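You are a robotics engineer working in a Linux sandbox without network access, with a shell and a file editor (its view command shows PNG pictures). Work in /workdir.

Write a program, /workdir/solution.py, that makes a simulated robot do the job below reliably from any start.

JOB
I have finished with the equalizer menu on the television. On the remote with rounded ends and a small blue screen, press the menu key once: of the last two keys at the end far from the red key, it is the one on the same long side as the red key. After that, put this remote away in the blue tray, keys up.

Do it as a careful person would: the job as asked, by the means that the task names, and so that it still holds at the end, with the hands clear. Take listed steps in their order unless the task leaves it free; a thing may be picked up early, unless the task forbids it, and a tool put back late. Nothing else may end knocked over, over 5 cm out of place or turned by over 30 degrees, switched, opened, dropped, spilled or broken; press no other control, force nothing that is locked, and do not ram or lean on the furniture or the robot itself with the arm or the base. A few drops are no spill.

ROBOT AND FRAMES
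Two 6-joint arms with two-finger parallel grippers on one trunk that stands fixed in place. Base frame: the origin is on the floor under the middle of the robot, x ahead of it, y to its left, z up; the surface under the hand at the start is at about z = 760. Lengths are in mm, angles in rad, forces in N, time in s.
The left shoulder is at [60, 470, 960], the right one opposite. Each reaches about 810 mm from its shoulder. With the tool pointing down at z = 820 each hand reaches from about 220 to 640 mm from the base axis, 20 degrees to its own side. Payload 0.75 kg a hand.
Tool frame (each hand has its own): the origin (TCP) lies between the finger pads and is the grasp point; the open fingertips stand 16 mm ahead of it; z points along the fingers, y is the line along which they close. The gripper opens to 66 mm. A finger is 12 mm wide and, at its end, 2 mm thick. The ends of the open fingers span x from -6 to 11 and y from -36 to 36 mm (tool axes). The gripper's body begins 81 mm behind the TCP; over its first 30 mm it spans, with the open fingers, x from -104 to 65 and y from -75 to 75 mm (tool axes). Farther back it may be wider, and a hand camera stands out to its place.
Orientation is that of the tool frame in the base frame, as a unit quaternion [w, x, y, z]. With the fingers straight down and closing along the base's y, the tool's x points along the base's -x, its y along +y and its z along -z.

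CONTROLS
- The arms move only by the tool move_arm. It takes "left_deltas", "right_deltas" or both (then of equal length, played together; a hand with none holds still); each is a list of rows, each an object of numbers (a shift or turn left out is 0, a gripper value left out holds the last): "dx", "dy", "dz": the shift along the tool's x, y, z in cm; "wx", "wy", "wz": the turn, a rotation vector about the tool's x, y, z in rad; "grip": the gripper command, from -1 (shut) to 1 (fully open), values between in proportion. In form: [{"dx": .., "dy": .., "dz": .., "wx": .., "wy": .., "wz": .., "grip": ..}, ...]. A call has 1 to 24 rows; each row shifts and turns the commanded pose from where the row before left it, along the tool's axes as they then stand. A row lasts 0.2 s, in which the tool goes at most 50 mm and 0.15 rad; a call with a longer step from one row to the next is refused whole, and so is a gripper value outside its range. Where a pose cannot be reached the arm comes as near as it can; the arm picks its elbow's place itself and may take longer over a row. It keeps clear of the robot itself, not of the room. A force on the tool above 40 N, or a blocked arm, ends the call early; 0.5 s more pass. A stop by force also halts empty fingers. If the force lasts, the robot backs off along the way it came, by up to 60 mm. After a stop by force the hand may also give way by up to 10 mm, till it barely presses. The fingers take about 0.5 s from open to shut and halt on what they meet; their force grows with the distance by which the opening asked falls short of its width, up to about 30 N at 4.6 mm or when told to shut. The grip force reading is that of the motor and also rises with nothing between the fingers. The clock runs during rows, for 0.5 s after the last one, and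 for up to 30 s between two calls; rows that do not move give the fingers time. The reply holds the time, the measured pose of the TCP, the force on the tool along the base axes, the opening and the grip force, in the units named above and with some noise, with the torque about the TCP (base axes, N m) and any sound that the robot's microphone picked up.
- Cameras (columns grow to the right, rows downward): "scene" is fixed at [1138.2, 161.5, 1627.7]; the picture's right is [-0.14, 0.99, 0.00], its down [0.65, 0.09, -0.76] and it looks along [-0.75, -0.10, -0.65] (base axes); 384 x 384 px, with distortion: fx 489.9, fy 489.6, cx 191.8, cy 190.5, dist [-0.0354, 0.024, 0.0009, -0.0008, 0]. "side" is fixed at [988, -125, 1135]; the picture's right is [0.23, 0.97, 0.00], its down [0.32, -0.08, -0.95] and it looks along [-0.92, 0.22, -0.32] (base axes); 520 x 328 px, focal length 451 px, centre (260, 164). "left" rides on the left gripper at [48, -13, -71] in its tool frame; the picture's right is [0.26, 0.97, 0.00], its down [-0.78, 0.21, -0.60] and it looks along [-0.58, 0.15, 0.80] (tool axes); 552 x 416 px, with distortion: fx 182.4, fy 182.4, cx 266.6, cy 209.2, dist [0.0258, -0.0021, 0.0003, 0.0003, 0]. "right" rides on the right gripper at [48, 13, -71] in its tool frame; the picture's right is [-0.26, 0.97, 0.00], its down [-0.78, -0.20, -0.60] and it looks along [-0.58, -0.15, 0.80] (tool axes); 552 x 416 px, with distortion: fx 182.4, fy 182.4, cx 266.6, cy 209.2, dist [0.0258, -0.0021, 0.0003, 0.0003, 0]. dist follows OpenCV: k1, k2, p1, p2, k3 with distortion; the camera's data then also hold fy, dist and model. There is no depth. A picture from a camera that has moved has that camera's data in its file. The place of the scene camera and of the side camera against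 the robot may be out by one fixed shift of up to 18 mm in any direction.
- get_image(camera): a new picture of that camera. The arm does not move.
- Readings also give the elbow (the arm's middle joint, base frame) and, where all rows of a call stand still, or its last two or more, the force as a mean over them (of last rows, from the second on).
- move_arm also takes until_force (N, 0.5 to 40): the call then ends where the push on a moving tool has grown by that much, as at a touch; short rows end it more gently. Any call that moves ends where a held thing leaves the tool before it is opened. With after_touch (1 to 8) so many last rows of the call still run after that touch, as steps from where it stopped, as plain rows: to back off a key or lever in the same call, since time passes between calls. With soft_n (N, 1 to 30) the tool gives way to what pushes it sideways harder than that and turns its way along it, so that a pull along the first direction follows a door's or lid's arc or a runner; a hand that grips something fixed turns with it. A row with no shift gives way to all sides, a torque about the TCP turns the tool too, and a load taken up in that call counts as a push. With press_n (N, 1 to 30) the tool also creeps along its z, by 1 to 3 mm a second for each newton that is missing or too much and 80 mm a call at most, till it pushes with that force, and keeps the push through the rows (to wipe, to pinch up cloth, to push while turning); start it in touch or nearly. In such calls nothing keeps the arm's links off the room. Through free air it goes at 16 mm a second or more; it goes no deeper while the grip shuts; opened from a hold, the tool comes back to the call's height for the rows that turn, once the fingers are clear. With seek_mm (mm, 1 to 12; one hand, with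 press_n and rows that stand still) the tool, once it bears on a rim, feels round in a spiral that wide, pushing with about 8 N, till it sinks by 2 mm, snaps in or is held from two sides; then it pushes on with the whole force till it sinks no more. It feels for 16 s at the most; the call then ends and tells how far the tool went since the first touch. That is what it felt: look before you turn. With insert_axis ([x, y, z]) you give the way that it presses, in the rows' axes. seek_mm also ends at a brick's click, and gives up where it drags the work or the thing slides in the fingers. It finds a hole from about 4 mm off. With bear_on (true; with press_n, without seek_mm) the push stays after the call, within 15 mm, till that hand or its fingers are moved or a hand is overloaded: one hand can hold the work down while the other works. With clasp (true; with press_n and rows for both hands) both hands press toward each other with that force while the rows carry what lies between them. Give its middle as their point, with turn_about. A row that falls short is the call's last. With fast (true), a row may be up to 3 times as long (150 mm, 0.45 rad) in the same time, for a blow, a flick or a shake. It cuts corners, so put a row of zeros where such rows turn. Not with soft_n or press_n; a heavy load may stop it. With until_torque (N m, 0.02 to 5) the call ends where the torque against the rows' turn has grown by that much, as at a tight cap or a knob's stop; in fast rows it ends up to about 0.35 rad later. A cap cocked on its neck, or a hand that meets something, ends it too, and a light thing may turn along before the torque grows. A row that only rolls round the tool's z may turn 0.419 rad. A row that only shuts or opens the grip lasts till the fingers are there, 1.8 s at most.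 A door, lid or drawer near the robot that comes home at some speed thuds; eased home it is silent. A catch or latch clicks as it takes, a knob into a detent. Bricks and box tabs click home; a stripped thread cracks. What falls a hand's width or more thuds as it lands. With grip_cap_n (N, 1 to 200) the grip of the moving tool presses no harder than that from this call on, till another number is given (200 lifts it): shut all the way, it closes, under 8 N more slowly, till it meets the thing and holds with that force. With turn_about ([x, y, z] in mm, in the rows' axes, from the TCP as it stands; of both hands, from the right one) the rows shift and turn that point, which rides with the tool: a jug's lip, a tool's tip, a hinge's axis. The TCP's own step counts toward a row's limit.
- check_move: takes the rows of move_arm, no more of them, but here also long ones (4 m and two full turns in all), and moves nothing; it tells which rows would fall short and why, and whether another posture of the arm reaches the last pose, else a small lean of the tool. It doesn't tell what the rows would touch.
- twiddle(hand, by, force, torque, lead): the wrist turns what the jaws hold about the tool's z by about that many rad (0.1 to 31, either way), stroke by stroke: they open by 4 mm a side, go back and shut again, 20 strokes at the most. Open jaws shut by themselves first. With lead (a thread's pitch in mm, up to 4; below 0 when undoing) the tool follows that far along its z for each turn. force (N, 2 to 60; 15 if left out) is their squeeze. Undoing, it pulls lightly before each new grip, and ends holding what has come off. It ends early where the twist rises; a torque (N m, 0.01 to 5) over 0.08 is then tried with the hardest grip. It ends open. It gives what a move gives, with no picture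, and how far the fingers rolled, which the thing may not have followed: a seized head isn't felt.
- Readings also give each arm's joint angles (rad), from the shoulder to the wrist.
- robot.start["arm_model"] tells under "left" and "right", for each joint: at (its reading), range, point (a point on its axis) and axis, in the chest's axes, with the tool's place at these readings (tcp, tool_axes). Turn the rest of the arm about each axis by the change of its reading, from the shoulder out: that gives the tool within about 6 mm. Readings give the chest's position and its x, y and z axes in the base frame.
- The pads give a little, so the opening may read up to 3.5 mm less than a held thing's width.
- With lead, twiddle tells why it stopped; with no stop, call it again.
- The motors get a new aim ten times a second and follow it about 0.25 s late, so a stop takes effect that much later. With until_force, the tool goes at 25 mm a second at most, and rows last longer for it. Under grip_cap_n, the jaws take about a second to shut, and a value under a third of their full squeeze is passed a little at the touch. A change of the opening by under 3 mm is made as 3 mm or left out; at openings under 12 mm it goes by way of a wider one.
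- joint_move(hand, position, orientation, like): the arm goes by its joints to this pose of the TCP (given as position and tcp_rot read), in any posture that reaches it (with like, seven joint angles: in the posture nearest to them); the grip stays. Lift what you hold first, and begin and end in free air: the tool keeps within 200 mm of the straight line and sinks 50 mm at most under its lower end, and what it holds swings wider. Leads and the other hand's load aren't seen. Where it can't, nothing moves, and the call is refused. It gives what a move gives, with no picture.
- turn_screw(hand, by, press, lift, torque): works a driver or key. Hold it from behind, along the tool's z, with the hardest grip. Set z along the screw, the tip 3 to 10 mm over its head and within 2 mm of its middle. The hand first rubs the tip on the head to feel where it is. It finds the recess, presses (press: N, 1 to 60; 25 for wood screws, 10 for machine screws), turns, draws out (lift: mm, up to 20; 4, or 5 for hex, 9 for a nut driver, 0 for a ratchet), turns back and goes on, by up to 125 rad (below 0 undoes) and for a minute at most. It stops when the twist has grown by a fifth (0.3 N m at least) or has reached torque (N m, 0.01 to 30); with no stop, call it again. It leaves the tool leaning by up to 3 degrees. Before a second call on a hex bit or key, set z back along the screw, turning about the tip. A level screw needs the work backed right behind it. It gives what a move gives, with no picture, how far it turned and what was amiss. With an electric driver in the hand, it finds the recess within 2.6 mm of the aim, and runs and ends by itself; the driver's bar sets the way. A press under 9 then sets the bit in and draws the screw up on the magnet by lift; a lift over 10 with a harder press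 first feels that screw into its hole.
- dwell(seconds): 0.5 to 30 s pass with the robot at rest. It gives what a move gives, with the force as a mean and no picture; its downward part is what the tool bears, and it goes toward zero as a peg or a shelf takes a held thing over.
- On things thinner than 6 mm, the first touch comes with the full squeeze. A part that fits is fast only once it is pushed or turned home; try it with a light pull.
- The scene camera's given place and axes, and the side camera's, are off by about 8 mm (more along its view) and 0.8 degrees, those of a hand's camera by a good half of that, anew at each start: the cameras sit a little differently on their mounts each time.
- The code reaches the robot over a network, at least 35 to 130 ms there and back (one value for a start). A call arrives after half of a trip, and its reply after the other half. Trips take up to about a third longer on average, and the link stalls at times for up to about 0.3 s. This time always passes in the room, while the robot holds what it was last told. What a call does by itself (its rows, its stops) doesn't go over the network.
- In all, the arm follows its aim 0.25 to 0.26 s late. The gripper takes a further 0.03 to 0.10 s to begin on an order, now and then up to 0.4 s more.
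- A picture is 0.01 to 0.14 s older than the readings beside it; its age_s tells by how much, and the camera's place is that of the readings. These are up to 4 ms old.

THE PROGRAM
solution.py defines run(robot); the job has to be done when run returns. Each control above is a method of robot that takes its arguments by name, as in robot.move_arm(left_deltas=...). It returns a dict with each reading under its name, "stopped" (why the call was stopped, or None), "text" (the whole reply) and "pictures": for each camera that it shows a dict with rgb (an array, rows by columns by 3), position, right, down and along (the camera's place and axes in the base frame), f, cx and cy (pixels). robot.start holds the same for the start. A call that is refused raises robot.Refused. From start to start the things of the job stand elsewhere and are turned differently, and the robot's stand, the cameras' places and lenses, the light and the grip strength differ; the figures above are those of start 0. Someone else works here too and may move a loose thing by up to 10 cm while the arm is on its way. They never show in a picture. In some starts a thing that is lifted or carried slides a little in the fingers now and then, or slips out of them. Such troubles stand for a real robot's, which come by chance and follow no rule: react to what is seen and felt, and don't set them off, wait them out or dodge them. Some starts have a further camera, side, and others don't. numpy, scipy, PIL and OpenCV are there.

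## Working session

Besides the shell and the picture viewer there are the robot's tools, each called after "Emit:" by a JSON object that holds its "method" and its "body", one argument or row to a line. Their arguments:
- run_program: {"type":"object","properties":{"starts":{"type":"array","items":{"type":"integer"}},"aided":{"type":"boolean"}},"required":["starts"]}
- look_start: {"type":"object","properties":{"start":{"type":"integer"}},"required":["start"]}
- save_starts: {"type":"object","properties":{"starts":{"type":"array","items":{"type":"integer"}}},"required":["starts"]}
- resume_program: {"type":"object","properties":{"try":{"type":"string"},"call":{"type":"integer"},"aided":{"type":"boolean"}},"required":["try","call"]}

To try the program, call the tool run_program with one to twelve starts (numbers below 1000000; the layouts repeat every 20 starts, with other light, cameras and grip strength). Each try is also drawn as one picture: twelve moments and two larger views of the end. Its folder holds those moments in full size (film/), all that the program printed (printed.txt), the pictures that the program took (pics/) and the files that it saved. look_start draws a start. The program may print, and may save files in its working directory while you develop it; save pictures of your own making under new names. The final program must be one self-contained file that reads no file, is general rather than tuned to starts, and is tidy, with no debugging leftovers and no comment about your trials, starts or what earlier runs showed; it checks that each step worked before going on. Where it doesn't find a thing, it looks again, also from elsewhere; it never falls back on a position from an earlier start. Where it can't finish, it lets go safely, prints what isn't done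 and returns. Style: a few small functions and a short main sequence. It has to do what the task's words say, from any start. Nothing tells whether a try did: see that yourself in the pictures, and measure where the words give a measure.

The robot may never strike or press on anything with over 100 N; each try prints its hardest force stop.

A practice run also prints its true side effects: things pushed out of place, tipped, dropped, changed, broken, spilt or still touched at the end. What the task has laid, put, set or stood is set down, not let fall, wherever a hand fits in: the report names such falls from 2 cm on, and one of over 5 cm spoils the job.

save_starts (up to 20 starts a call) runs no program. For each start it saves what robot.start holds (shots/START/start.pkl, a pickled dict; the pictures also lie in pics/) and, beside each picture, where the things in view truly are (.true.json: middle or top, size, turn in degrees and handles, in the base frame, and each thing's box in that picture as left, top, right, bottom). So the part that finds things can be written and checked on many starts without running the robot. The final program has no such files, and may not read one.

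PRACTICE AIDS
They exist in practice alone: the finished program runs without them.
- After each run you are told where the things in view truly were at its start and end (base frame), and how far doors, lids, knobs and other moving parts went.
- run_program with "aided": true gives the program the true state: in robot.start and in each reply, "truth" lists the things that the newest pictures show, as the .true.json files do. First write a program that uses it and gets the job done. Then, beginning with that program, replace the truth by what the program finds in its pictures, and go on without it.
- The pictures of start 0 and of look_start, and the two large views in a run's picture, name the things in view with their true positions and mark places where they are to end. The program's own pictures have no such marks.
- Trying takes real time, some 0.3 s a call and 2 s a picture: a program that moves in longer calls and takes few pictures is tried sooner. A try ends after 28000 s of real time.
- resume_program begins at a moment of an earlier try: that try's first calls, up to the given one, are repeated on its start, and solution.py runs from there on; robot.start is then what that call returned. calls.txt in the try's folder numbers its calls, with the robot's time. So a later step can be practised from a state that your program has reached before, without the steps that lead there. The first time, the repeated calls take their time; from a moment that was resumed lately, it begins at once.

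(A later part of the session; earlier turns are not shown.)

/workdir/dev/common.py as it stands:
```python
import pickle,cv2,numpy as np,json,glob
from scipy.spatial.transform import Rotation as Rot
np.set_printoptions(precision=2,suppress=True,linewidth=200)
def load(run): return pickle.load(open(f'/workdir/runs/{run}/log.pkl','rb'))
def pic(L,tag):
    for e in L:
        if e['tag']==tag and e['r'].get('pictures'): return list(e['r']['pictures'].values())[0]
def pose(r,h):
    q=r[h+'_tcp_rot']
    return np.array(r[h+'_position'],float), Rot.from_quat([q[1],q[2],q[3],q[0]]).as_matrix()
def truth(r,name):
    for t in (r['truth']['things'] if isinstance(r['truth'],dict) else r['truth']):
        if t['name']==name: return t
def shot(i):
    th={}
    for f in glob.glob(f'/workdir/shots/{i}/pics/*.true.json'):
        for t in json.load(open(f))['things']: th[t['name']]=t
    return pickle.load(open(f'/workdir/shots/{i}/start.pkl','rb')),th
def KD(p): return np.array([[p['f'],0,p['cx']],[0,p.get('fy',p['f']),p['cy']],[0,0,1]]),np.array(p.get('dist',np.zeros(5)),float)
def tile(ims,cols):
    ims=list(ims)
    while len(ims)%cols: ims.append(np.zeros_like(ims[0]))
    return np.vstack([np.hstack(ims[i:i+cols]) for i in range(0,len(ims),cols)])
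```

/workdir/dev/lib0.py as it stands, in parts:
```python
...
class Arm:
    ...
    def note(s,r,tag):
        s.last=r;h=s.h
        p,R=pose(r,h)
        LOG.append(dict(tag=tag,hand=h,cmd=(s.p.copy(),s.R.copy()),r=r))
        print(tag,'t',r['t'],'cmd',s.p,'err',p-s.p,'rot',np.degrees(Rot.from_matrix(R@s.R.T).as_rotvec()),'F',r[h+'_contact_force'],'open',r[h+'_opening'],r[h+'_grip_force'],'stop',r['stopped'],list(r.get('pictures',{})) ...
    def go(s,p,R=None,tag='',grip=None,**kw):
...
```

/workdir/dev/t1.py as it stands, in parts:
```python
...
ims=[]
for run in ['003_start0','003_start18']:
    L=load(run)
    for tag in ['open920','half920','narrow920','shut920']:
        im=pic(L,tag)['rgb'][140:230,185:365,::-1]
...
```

View /workdir/dev/z.png

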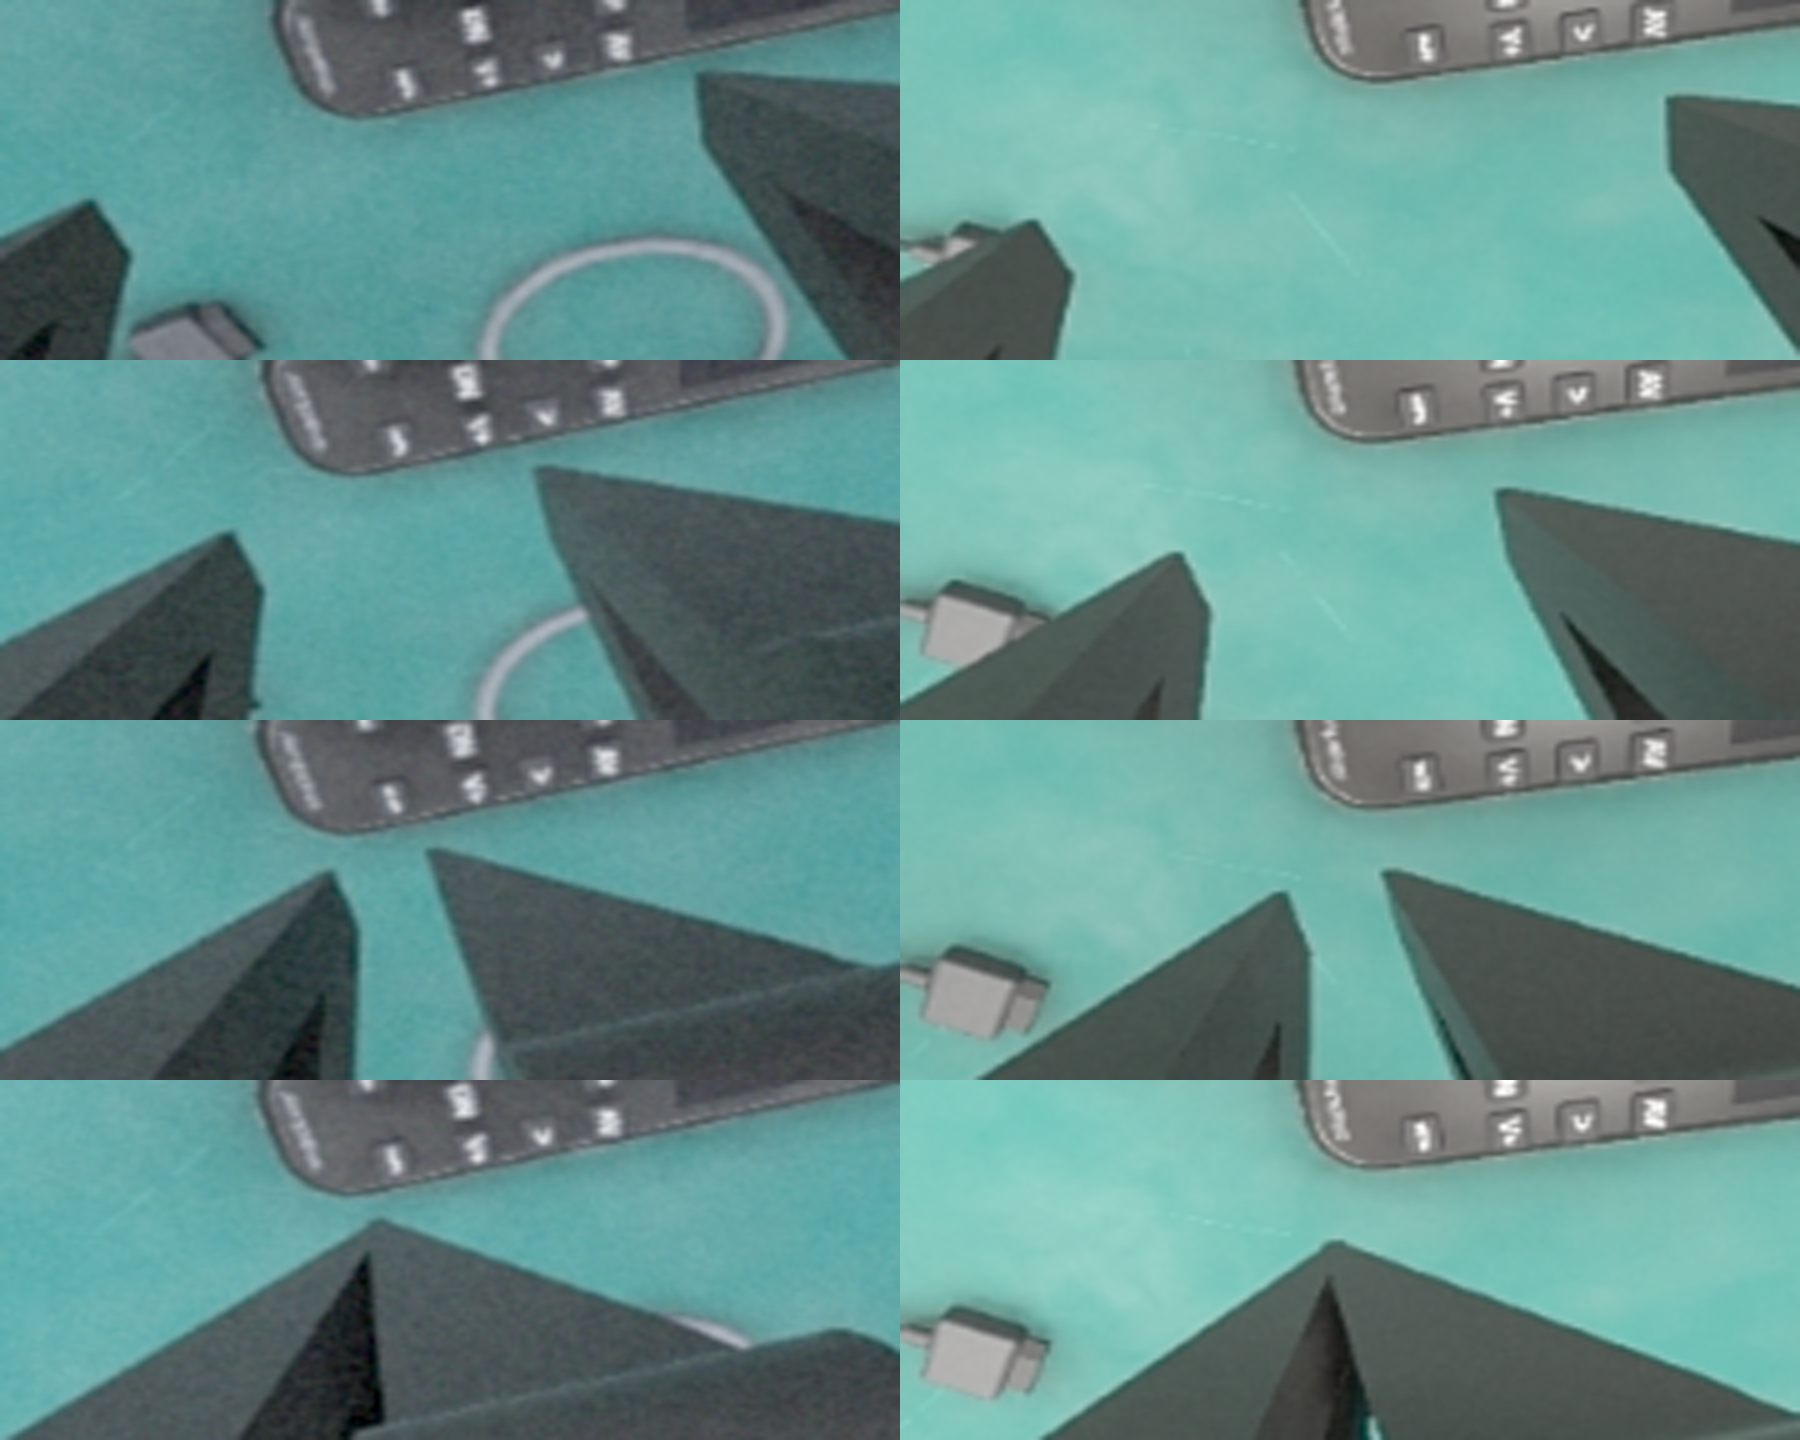

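```bash
cd /workdir/dev && cat > t2.py <<'E'
from common import *
ims=[]
for s in [2,4,6,13,17,18,19]:
    L=load(f'003_start{s}')
    for tag in ['shut920','shut820','grasp900','grasp820']:
        im=pic(L,tag)['rgb'][0:250,50:510,::-1].copy()
        cv2.putText(im,f'{s} {tag}',(5,245),0,0.5,(0,255,255),1)
        ims.append(im)
cv2.imwrite('z.png',tile(ims,4))
E
python3 t2.py
```

```text
(no output)
```

View /workdir/dev/z.png

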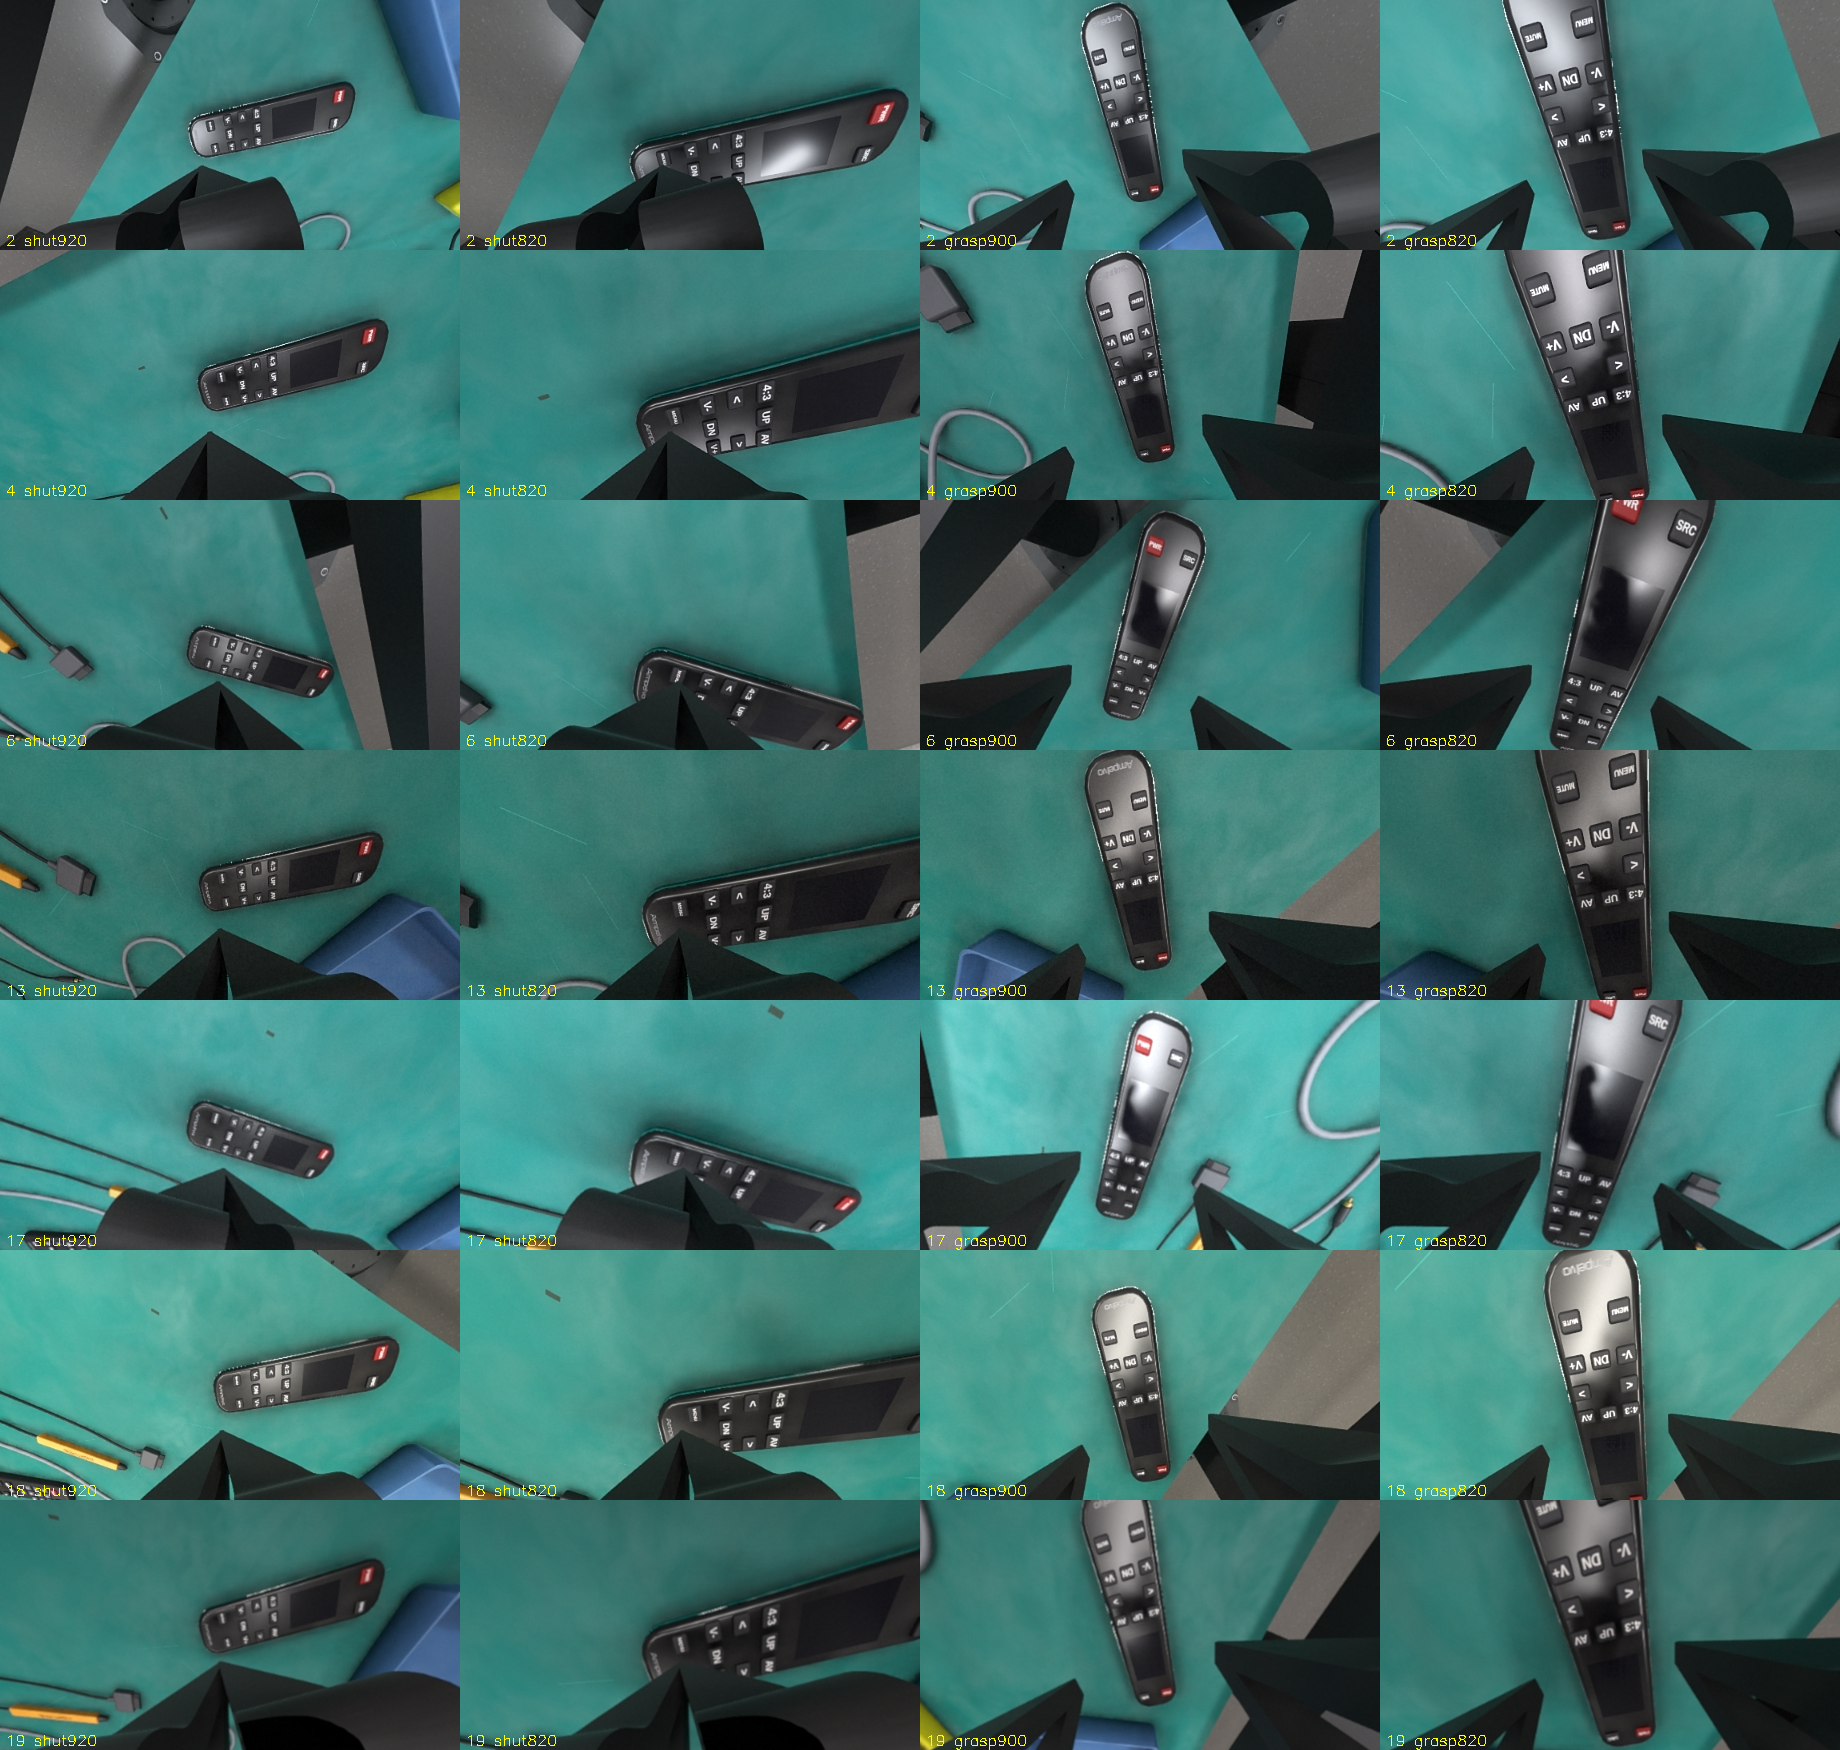

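```bash
cd /workdir/dev && cat > t3.py <<'E'
from common import *
def rect(p,z,x0=100,x1=760,y0=-450,y1=650,s=2.5):
    xs=np.arange(x1,x0,-s);ys=np.arange(y1,y0,-s)
    X,Y=np.meshgrid(xs,ys,indexing='ij')
    P=np.stack([X,Y,np.full_like(X,z)],-1)-p['position']
    C=P@np.array([p['right'],p['down'],p['along']]).T
    K,D=KD(p)
    uv=cv2.projectPoints(C.reshape(-1,3),np.zeros(3),np.zeros(3),K,D)[0].reshape(*X.shape,2).astype(np.float32)
    uv[C[...,2]<10]=-1
    im=cv2.remap(p['rgb'][:,:,::-1],uv,None,cv2.INTER_LINEAR)
    for y in (470,-470):
        cv2.circle(im,(int((y1-y)/s),int((x1-60)/s)),int(575/s),(0,255,255),1)
    for x in range(200,800,100): cv2.putText(im,'-'+str(x),(0,int((x1-x)/s)+4),0,0.35,(255,255,255),1)
    return im
ims=[]
for i in range(20):
    s,th=shot(i)
    im=rect(s['pictures']['scene'],760);cv2.putText(im,str(i),(400,20),0,0.6,(0,255,255),2)
    ims.append(im)
cv2.imwrite('z.png',tile(ims,4))
E
python3 t3.py
```

```text
(no output)
```

View /workdir/dev/z.png

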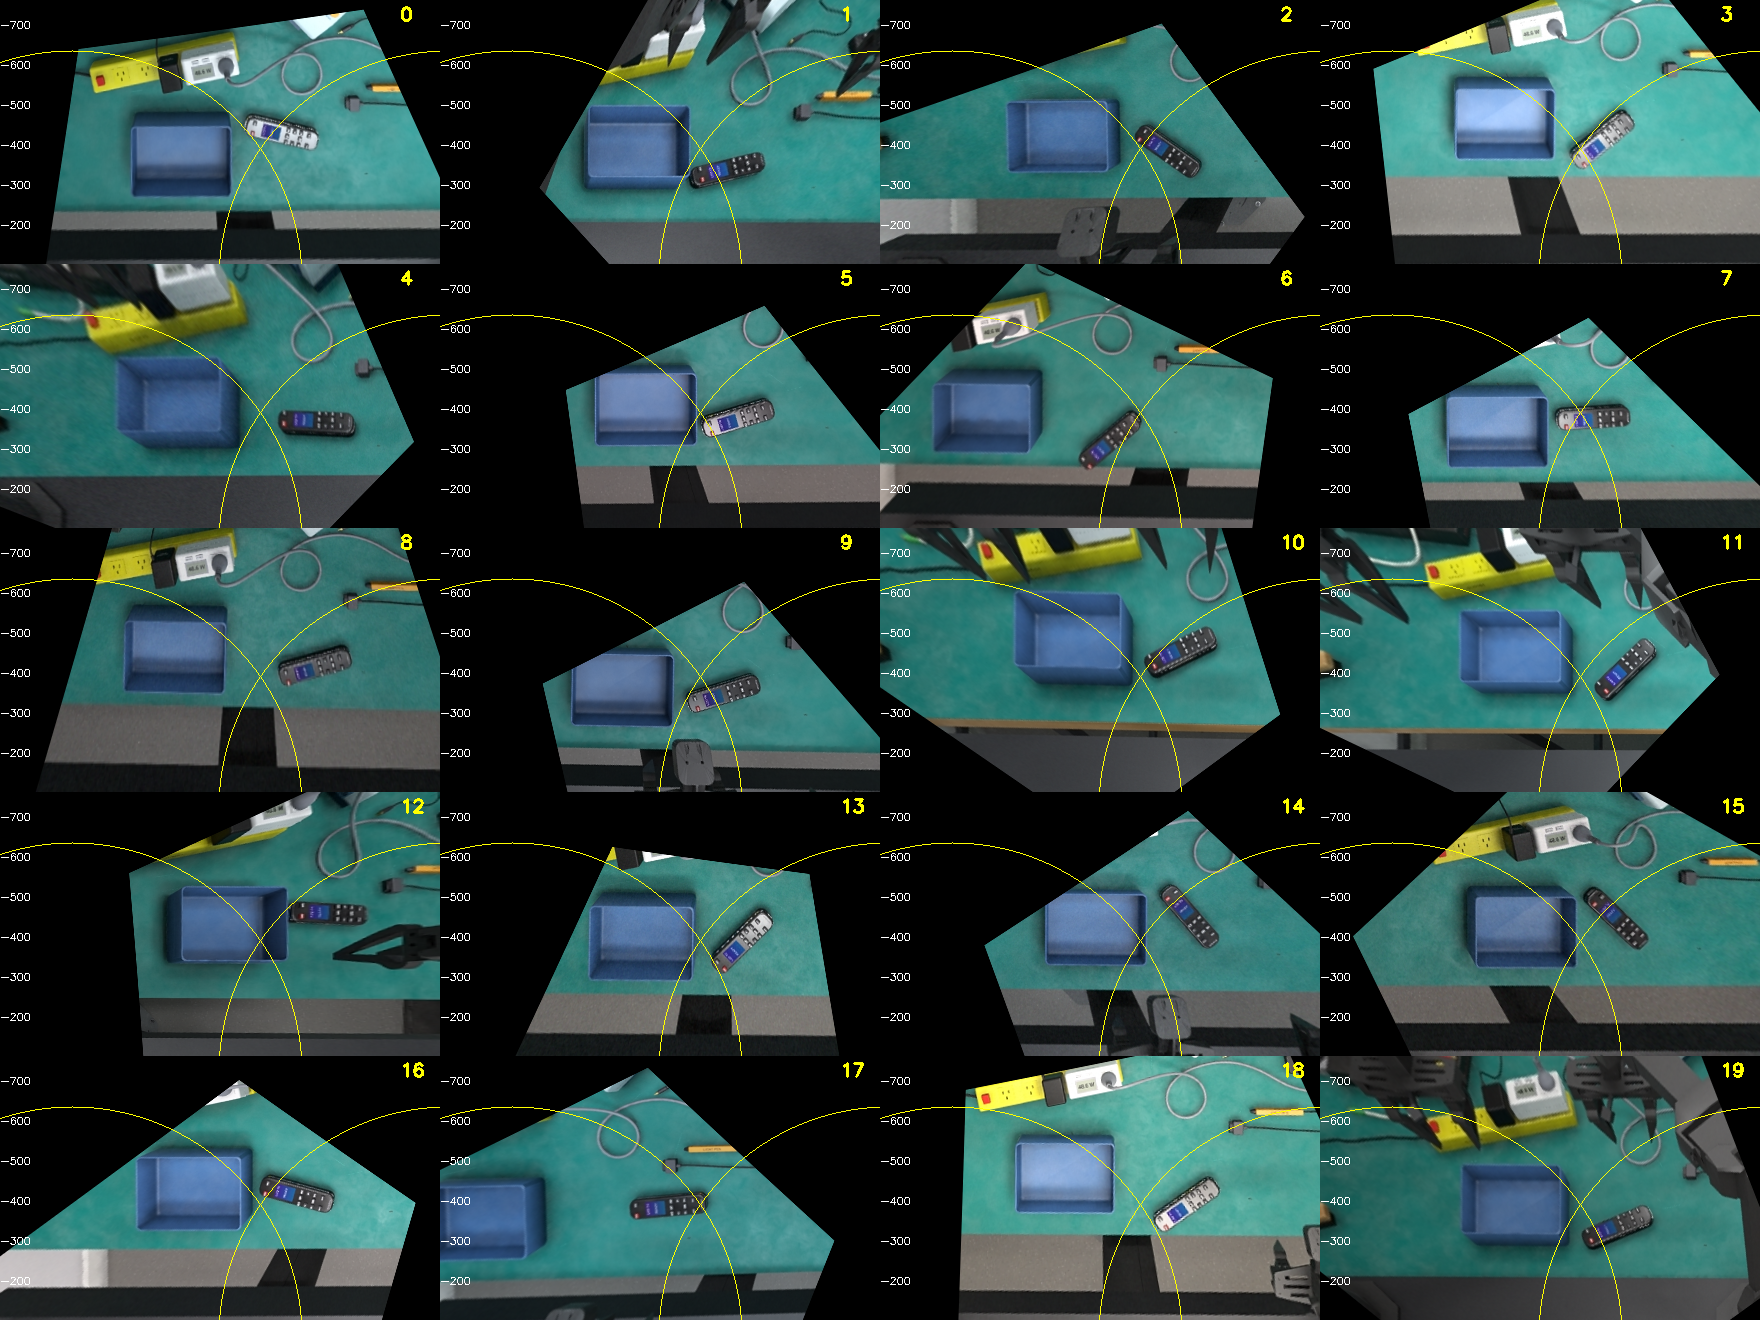

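```bash
cd /workdir/dev && cat > t4.py <<'E'
from common import *
KEYS=np.array([(-13,-64),(13,-64),(-15,-44),(0,-44),(15,-44),(-15,-28),(15,-28),(-15,-12),(0,-12),(15,-12),(-13,72),(13,72)],float)
P=np.c_[KEYS,np.zeros(12)]
def face(p,rv,tv,z=0,s=8):
    X,Y=np.meshgrid(np.arange(-35*s,35*s+1)/s,np.arange(100*s,-100*s-1,-1)/s)
    uv=cv2.projectPoints(np.c_[X.ravel(),Y.ravel(),np.full(X.size,z)],rv,tv,*KD(p))[0].reshape(*X.shape,2).astype(np.float32)
    im=cv2.remap(p['rgb'][:,:,::-1],uv,None,cv2.INTER_CUBIC)
    im=(255*(im/255.)**0.7).astype(np.uint8)
    for x,y in KEYS: cv2.circle(im,(int((x+35)*s),int((100-y)*s)),2,(0,255,255),-1)
    for y in range(-100,101,10): cv2.putText(im,'-  '+str(y),(0,int((100-y)*s)+4),0,0.4,(255,255,0),1)
    for x in range(-30,31,5): cv2.line(im,(int((x+35)*s),0),(int((x+35)*s),12 if x%10 else 24),(255,255,0),1)
    cv2.rectangle(im,(10*s,8*s),(60*s,192*s),(0,255,255),1)
    return im
ims=[]
for run,tag,uv in [('003_start0','grasp850',[(251,21),(207,34),(266,65),(242,71),(219,79),(270,95),(230,108),(276,120),(257,125),(238,130),(292,207),(268,212)]),
  ('003_start18','grasp900',np.array([(1141,1330),(1109,1337),(1149,1359),(1132,1362),(1115,1365),(1151,1379),(1118,1385),(1153,1397),(1137,1400),(1122,1403),(1162,1469),(1141,1473)])-(870,1250)),
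  ('003_start6','grasp900',np.array([(1113,701),(1135,706),(1116,685),(1129,689),(1143,692),(1119,672),(1147,679),(1123,657),(1137,661),(1153,665),(1156,545),(1189,559)])-(870,500))]:
    L=load(run);p=pic(L,tag)
    ok,rv,tv=cv2.solvePnP(P,np.array(uv,float),*KD(p))
    print(np.abs(cv2.projectPoints(P,rv,tv,*KD(p))[0][:,0]-uv).max(),tv.T)
    ims.append(face(p,rv,tv))
cv2.imwrite('z.png',np.hstack(ims))
E
python3 t4.py
```

```text
1.723810236147699 [[ -4.59 -53.31 143.31]]
1.197857314519979 [[  3.43 -46.07 179.24]]
0.9738024248543411 [[  4.87 -56.69 173.04]]
```

View /workdir/dev/z.png

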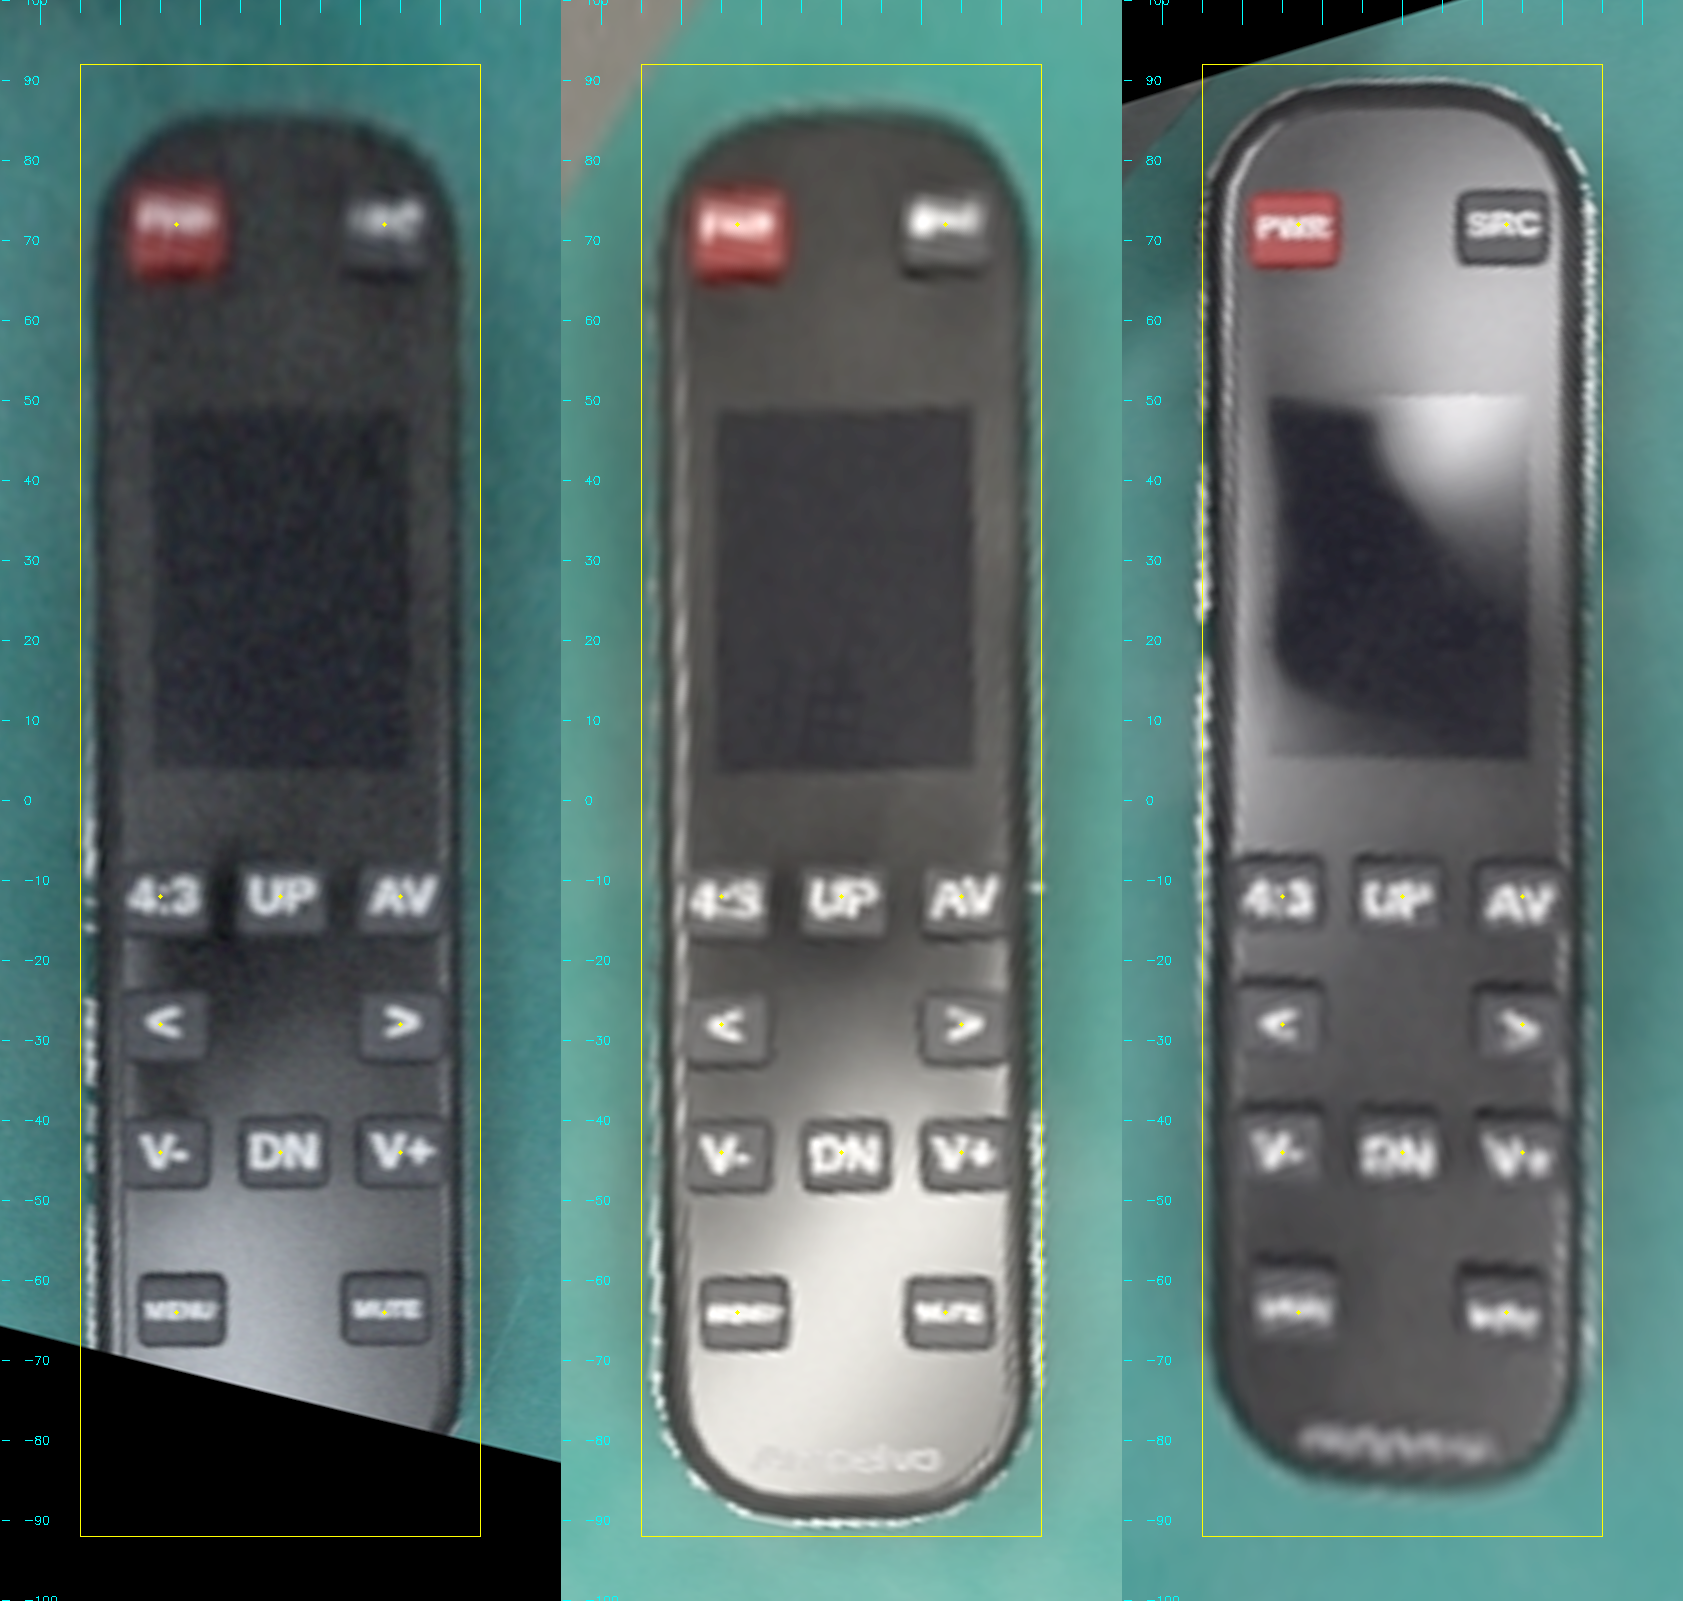

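```bash
cd /workdir/dev && cat > t5.py <<'E'
from common import *
from scipy.optimize import least_squares
from scipy.ndimage import map_coordinates
def proj(p,C):
    x,y=C[...,0]/C[...,2],C[...,1]/C[...,2];r2=x*x+y*y;k1,k2,p1,p2,k3=p['dist']
    s=1+k1*r2+k2*r2*r2
    return np.stack([p['f']*(x*s+2*p1*x*y+p2*(r2+2*x*x))+p['cx'],p['fy']*(y*s+p1*(r2+2*y*y)+2*p2*x*y)+p['cy']],-1)
data=[];cams={}
for s in [0,2,4,6,13,17,18,19]:
    L=load(f'003_start{s}');last={}
    for e in L:
        r=e['r']
        for h in ('left','right'):
            if h+'_position' in r: last[h]=(pose(r,h),r[h+'_opening'])
        for h,p in r.get('pictures',{}).items():
            if h in last and e['tag'] in ('start','oopen','open920','half920','narrow920','shut920','grasp900','oshut'):
                (t,R),op=last[h]
                if (s,h) not in cams: cams[s,h]=(len(cams),R.T@(p['position']-t),np.array([p['right'],p['down'],p['along']])@R)
                data.append(dict(p=p,op=op,cam=cams[s,h],s=s,h=h,tag=e['tag'],g=cv2.GaussianBlur(p['rgb'][...,1].astype(np.float32),(0,0),0.7)))
n=len(cams)
def edges(m,op):
    out=[]
    for sg in (1,-1):
        g=op/2
        A=np.array([m[0],g,16]);B=np.array([-m[0],g,16+m[6]]);A2=A+[0,m[1],0]
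        segs=[(A2,A2+np.array([m[2],m[3],-1])*30)]
        if op>25: segs+=[(B,A),(B+np.array([-m[4],m[5],-1])*30,B)]
        for a,b in segs:
            t=np.linspace(.15,.85,8)[:,None]
            out.append(((a+t*(b-a))*[1,sg,1],np.tile((b-a)*[1,sg,1]/np.linalg.norm(b-a),(8,1)),np.full(8,sg)))
    return [np.concatenate(v) for v in zip(*out)]
def pr(x,d):
    m=x[:7];i,c,ax=d['cam'];v=x[7+6*i:13+6*i]
    P,T,sg=edges(m,d['op']);A=Rot.from_rotvec(np.radians(v[3:])).as_matrix()@ax
    u=proj(d['p'],(P-c-v[:3])@A.T);t=proj(d['p'],(P+T*.1-c-v[:3])@A.T)-u;t/=np.linalg.norm(t,axis=1)[:,None]
    return u,np.c_[t[:,1],-t[:,0]]*sg[:,None]
x=np.r_[6,1,.25,.35,.2,0,0,np.zeros(6*n)]
import itertools
for key,(i,c,ax) in cams.items():
    best=(-1e9,0)
    ds=[d for d in data if d['cam'][0]==i and d['op']>60][:2]
    for sh in itertools.product(np.arange(-10,11,2.),repeat=3):
        y=x.copy();y[7+6*i:10+6*i]=sh;sc=0
        for d in ds:
            u,nn=pr(y,d);f=lambda q:map_coordinates(d['g'],q.T[::-1],order=1)
            sc+=np.sum(np.log(f(u+3*nn)+5)-np.log(f(u-3*nn)+5))
        if sc>best[0]: best=(sc,sh)
    x[7+6*i:10+6*i]=best[1]
for rad in (7,5,3,2,2):
    for d in data:
        u,nn=pr(x,d);ts=np.arange(-rad,rad+.01,.1)
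        f=lambda o:map_coordinates(d['g'],(u[:,None]+(ts+o)[None,:,None]*nn[:,None]).transpose(2,0,1)[::-1],order=1)
        gr=f(1)-f(-1);d['hit']=u+ts[gr.argmax(1)][:,None]*nn;d['w']=gr.max(1)>25
    def res(x):
        o=[]
        for d in data:
            u,nn=pr(x,d);o.append(((u-d['hit'])*nn).sum(1)*d['w'])
        v=x[7:].reshape(-1,6)
        return np.r_[np.concatenate(o),(v/[15,15,15,1,1,1]).ravel()]
    r=least_squares(res,x,loss='cauchy',f_scale=.5,max_nfev=8);x=r.x
    print(rad,np.round(x[:7],3).tolist(),np.percentile(np.abs(r.fun),[50,90,98]))
for k,(i,c,ax) in cams.items(): print(k,c,x[7+6*i:13+6*i],ax.round(3).tolist() if i<2 else '')
E
time python3 t5.py
```

```text
7 [5.842, 0.995, 0.2, 0.464, 0.31, 0.136, 0.55] [0.59 2.08 3.44]
5 [5.819, 1.01, 0.203, 0.454, 0.267, 0.07, 0.614] [0.48 1.62 2.81]
3 [5.386, 1.133, 0.213, 0.43, 0.304, 0.083, 1.479] [0.32 1.31 1.84]
2 [5.225, 0.271, 0.211, 0.442, 0.308, 0.076, 0.98] [0.19 0.56 1.  ]
2 [5.16, 0.246, 0.208, 0.423, 0.314, 0.076, 0.101] [0.16 0.51 0.92]
(0, 'right') [ 49.19  13.59 -71.24] [-3.72 -0.58 -1.39 -0.01 -0.57 -0.97] [[-0.254, 0.967, 0.002], [-0.778, -0.203, -0.595], [-0.575, -0.153, 0.804]]
(0, 'left') [ 47.44 -12.78 -71.25] [-6.34 -3.39 -0.11  0.06  0.57  0.19] [[0.257, 0.966, 0.001], [-0.775, 0.207, -0.597], [-0.577, 0.153, 0.802]]
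(2, 'right') [ 49.6   12.03 -71.  ] [-7.78  5.56 -7.97 -0.18 -0.42 -0.46] 
(2, 'left') [ 47.92 -12.13 -71.32] [-4.25  0.57  3.27 -0.34  0.09 -0.06] 
(4, 'right') [ 47.57  11.97 -70.99] [-4.35  1.53 10.42  0.04 -0.26  0.18] 
(4, 'left') [ 48.5  -12.84 -71.27] [-7.35  3.06  2.19 -0.3  -0.18  0.82] 
(6, 'right') [ 47.63  14.2  -71.32] [ 3.31  2.98 -6.15 -0.15 -0.4   0.13] 
(6, 'left') [ 47.7  -13.65 -71.24] [-1.54  1.72  3.91 -0.55 -0.27  0.02] 
(13, 'right') [ 47.94  13.92 -71.23] [-2.71 -5.25  5.6  -0.2  -0.45 -0.3 ] 
(13, 'left') [ 47.87 -13.82 -71.23] [-1.67 -2.98  5.38 -0.25  0.95  0.2 ] 
(17, 'right') [ 49.1   11.95 -71.41] [-5.79 -1.36  5.84  0.46 -0.23  0.08] 
(17, 'left') [ 47.81 -12.01 -71.07] [-3.75 -0.83 -3.69  0.66  0.5   0.56] 
(18, 'right') [ 49.06  12.01 -71.57] [-1.54 -3.46  3.47 -0.02 -0.21 -0.17] 
(18, 'left') [ 47.5  -11.88 -71.24] [-1.   -0.72 -6.07  0.09  0.02  0.2 ] 
(19, 'right') [ 49.27  13.43 -71.22] [-11.96  -6.91   6.27   0.25  -0.04  -0.3 ] 
(19, 'left') [ 47.23 -12.94 -71.28] [-10.41   6.45   5.78   0.06   0.18  -0.2 ] 
real	0m39.541s
user	0m41.786s
sys	0m0.267s
```

```bash
cd /workdir/dev && python3 - <<'E'
s=open('t5.py').read()
s=s.replace("A=np.array([m[0],g,16]);B=np.array([-m[0],g,16+m[6]])","A=np.array([4.5+m[0],g+m[7],16]);B=np.array([4.5-m[0],g+m[7],16+m[6]])")
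s=s.replace("x[:7]","x[:8]").replace("7+6*i:13+6*i","8+6*i:14+6*i").replace("7+6*i:10+6*i","8+6*i:11+6*i").replace("x[7:]","x[8:]")
s=s.replace("np.r_[6,1,.25,.35,.2,0,0,","np.r_[5.2,.3,.21,.42,.31,0.07,0,0,").replace("(7,5,3,2,2)","(4,3,2,2,1.5,1.5)").replace("max_nfev=8","max_nfev=25,x_scale='jac'")
s=s.replace("np.arange(-10,11,2.)","np.arange(-12,13,2.)")
s+='''
ims=[]
for d in [d for d in data if d['s'] in (0,19) and d['h']=='right' and d['tag'] in('open920','half920','shut920')]:
    im=cv2.resize((255*(d['p']['rgb'][130:270,140:400,::-1]/255.)**.6).astype(np.uint8),None,fx=3,fy=3,interpolation=cv2.INTER_CUBIC)
    for u in pr(x,d)[0]: cv2.circle(im,tuple(np.round((u-[140,130]+.5)*3-.5).astype(int)),1,(0,0,255),-1)
    ims.append(im)
cv2.imwrite('z.png',tile([ims[i] for i in (0,3,1,4,2,5)],2))
'''
open('t5.py','w').write(s)
E
time python3 t5.py
```

```text
4 [5.15, 0.341, 0.209, 0.423, 0.318, 0.079, 0.099, -0.044] [0.15 0.49 0.93]
3 [5.165, 0.292, 0.208, 0.423, 0.313, 0.077, 0.196, -0.02] [0.17 0.52 0.91]
2 [5.163, 0.261, 0.208, 0.424, 0.312, 0.076, 0.179, -0.016] [0.17 0.52 0.9 ]
2 [5.162, 0.252, 0.208, 0.423, 0.312, 0.076, 0.157, -0.01] [0.19 0.51 0.92]
1.5 [5.157, 0.276, 0.209, 0.422, 0.312, 0.076, 0.163, -0.011] [0.19 0.51 0.9 ]
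1.5 [5.164, 0.235, 0.208, 0.424, 0.312, 0.076, 0.168, -0.01] [0.19 0.51 0.92]
(0, 'right') [ 49.19  13.59 -71.24] [ 0.52 -0.47 -1.52 -0.19 -0.46 -1.04] [[-0.254, 0.967, 0.002], [-0.778, -0.203, -0.595], [-0.575, -0.153, 0.804]]
(0, 'left') [ 47.44 -12.78 -71.25] [-1.8  -3.26 -0.07  0.06  0.63  0.19] [[0.257, 0.966, 0.001], [-0.775, 0.207, -0.597], [-0.577, 0.153, 0.802]]
(2, 'right') [ 49.6   12.03 -71.  ] [-3.2   5.48 -7.93 -0.13 -0.47 -0.52] 
(2, 'left') [ 47.92 -12.13 -71.32] [ 0.11  0.52  3.21 -0.45  0.04 -0.07] 
(4, 'right') [ 47.57  11.97 -70.99] [ 0.03  1.68 10.43 -0.03 -0.15  0.22] 
(4, 'left') [ 48.5  -12.84 -71.27] [-2.86  2.94  2.17 -0.31 -0.26  0.79] 
(6, 'right') [ 47.63  14.2  -71.32] [ 7.51  3.01 -6.21 -0.32 -0.33  0.11] 
(6, 'left') [ 47.7  -13.65 -71.24] [ 2.98  1.84  3.96 -0.54 -0.2   0.03] 
(13, 'right') [ 47.94  13.92 -71.23] [ 1.95 -5.41  5.78 -0.09 -0.56 -0.28] 
(13, 'left') [ 47.87 -13.82 -71.23] [ 2.79 -2.95  5.44 -0.27  0.96  0.21] 
(17, 'right') [ 49.1   11.95 -71.41] [-1.35 -1.4   5.82  0.4  -0.24  0.07] 
(17, 'left') [ 47.81 -12.01 -71.07] [ 0.57 -0.86 -3.69  0.55  0.46  0.52] 
(18, 'right') [ 49.06  12.01 -71.57] [ 2.71 -3.24  3.51 -0.13 -0.06 -0.15] 
(18, 'left') [ 47.5  -11.88 -71.24] [ 3.64 -0.72 -5.89  0.22  0.04  0.19] 
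(19, 'right') [ 49.27  13.43 -71.22] [-7.52 -6.84  6.28  0.22  0.03 -0.32] 
(19, 'left') [ 47.23 -12.94 -71.28] [-5.88  6.49  5.86  0.08  0.2  -0.2 ] 
real	1m6.716s
user	1m11.530s
sys	0m0.100s
```

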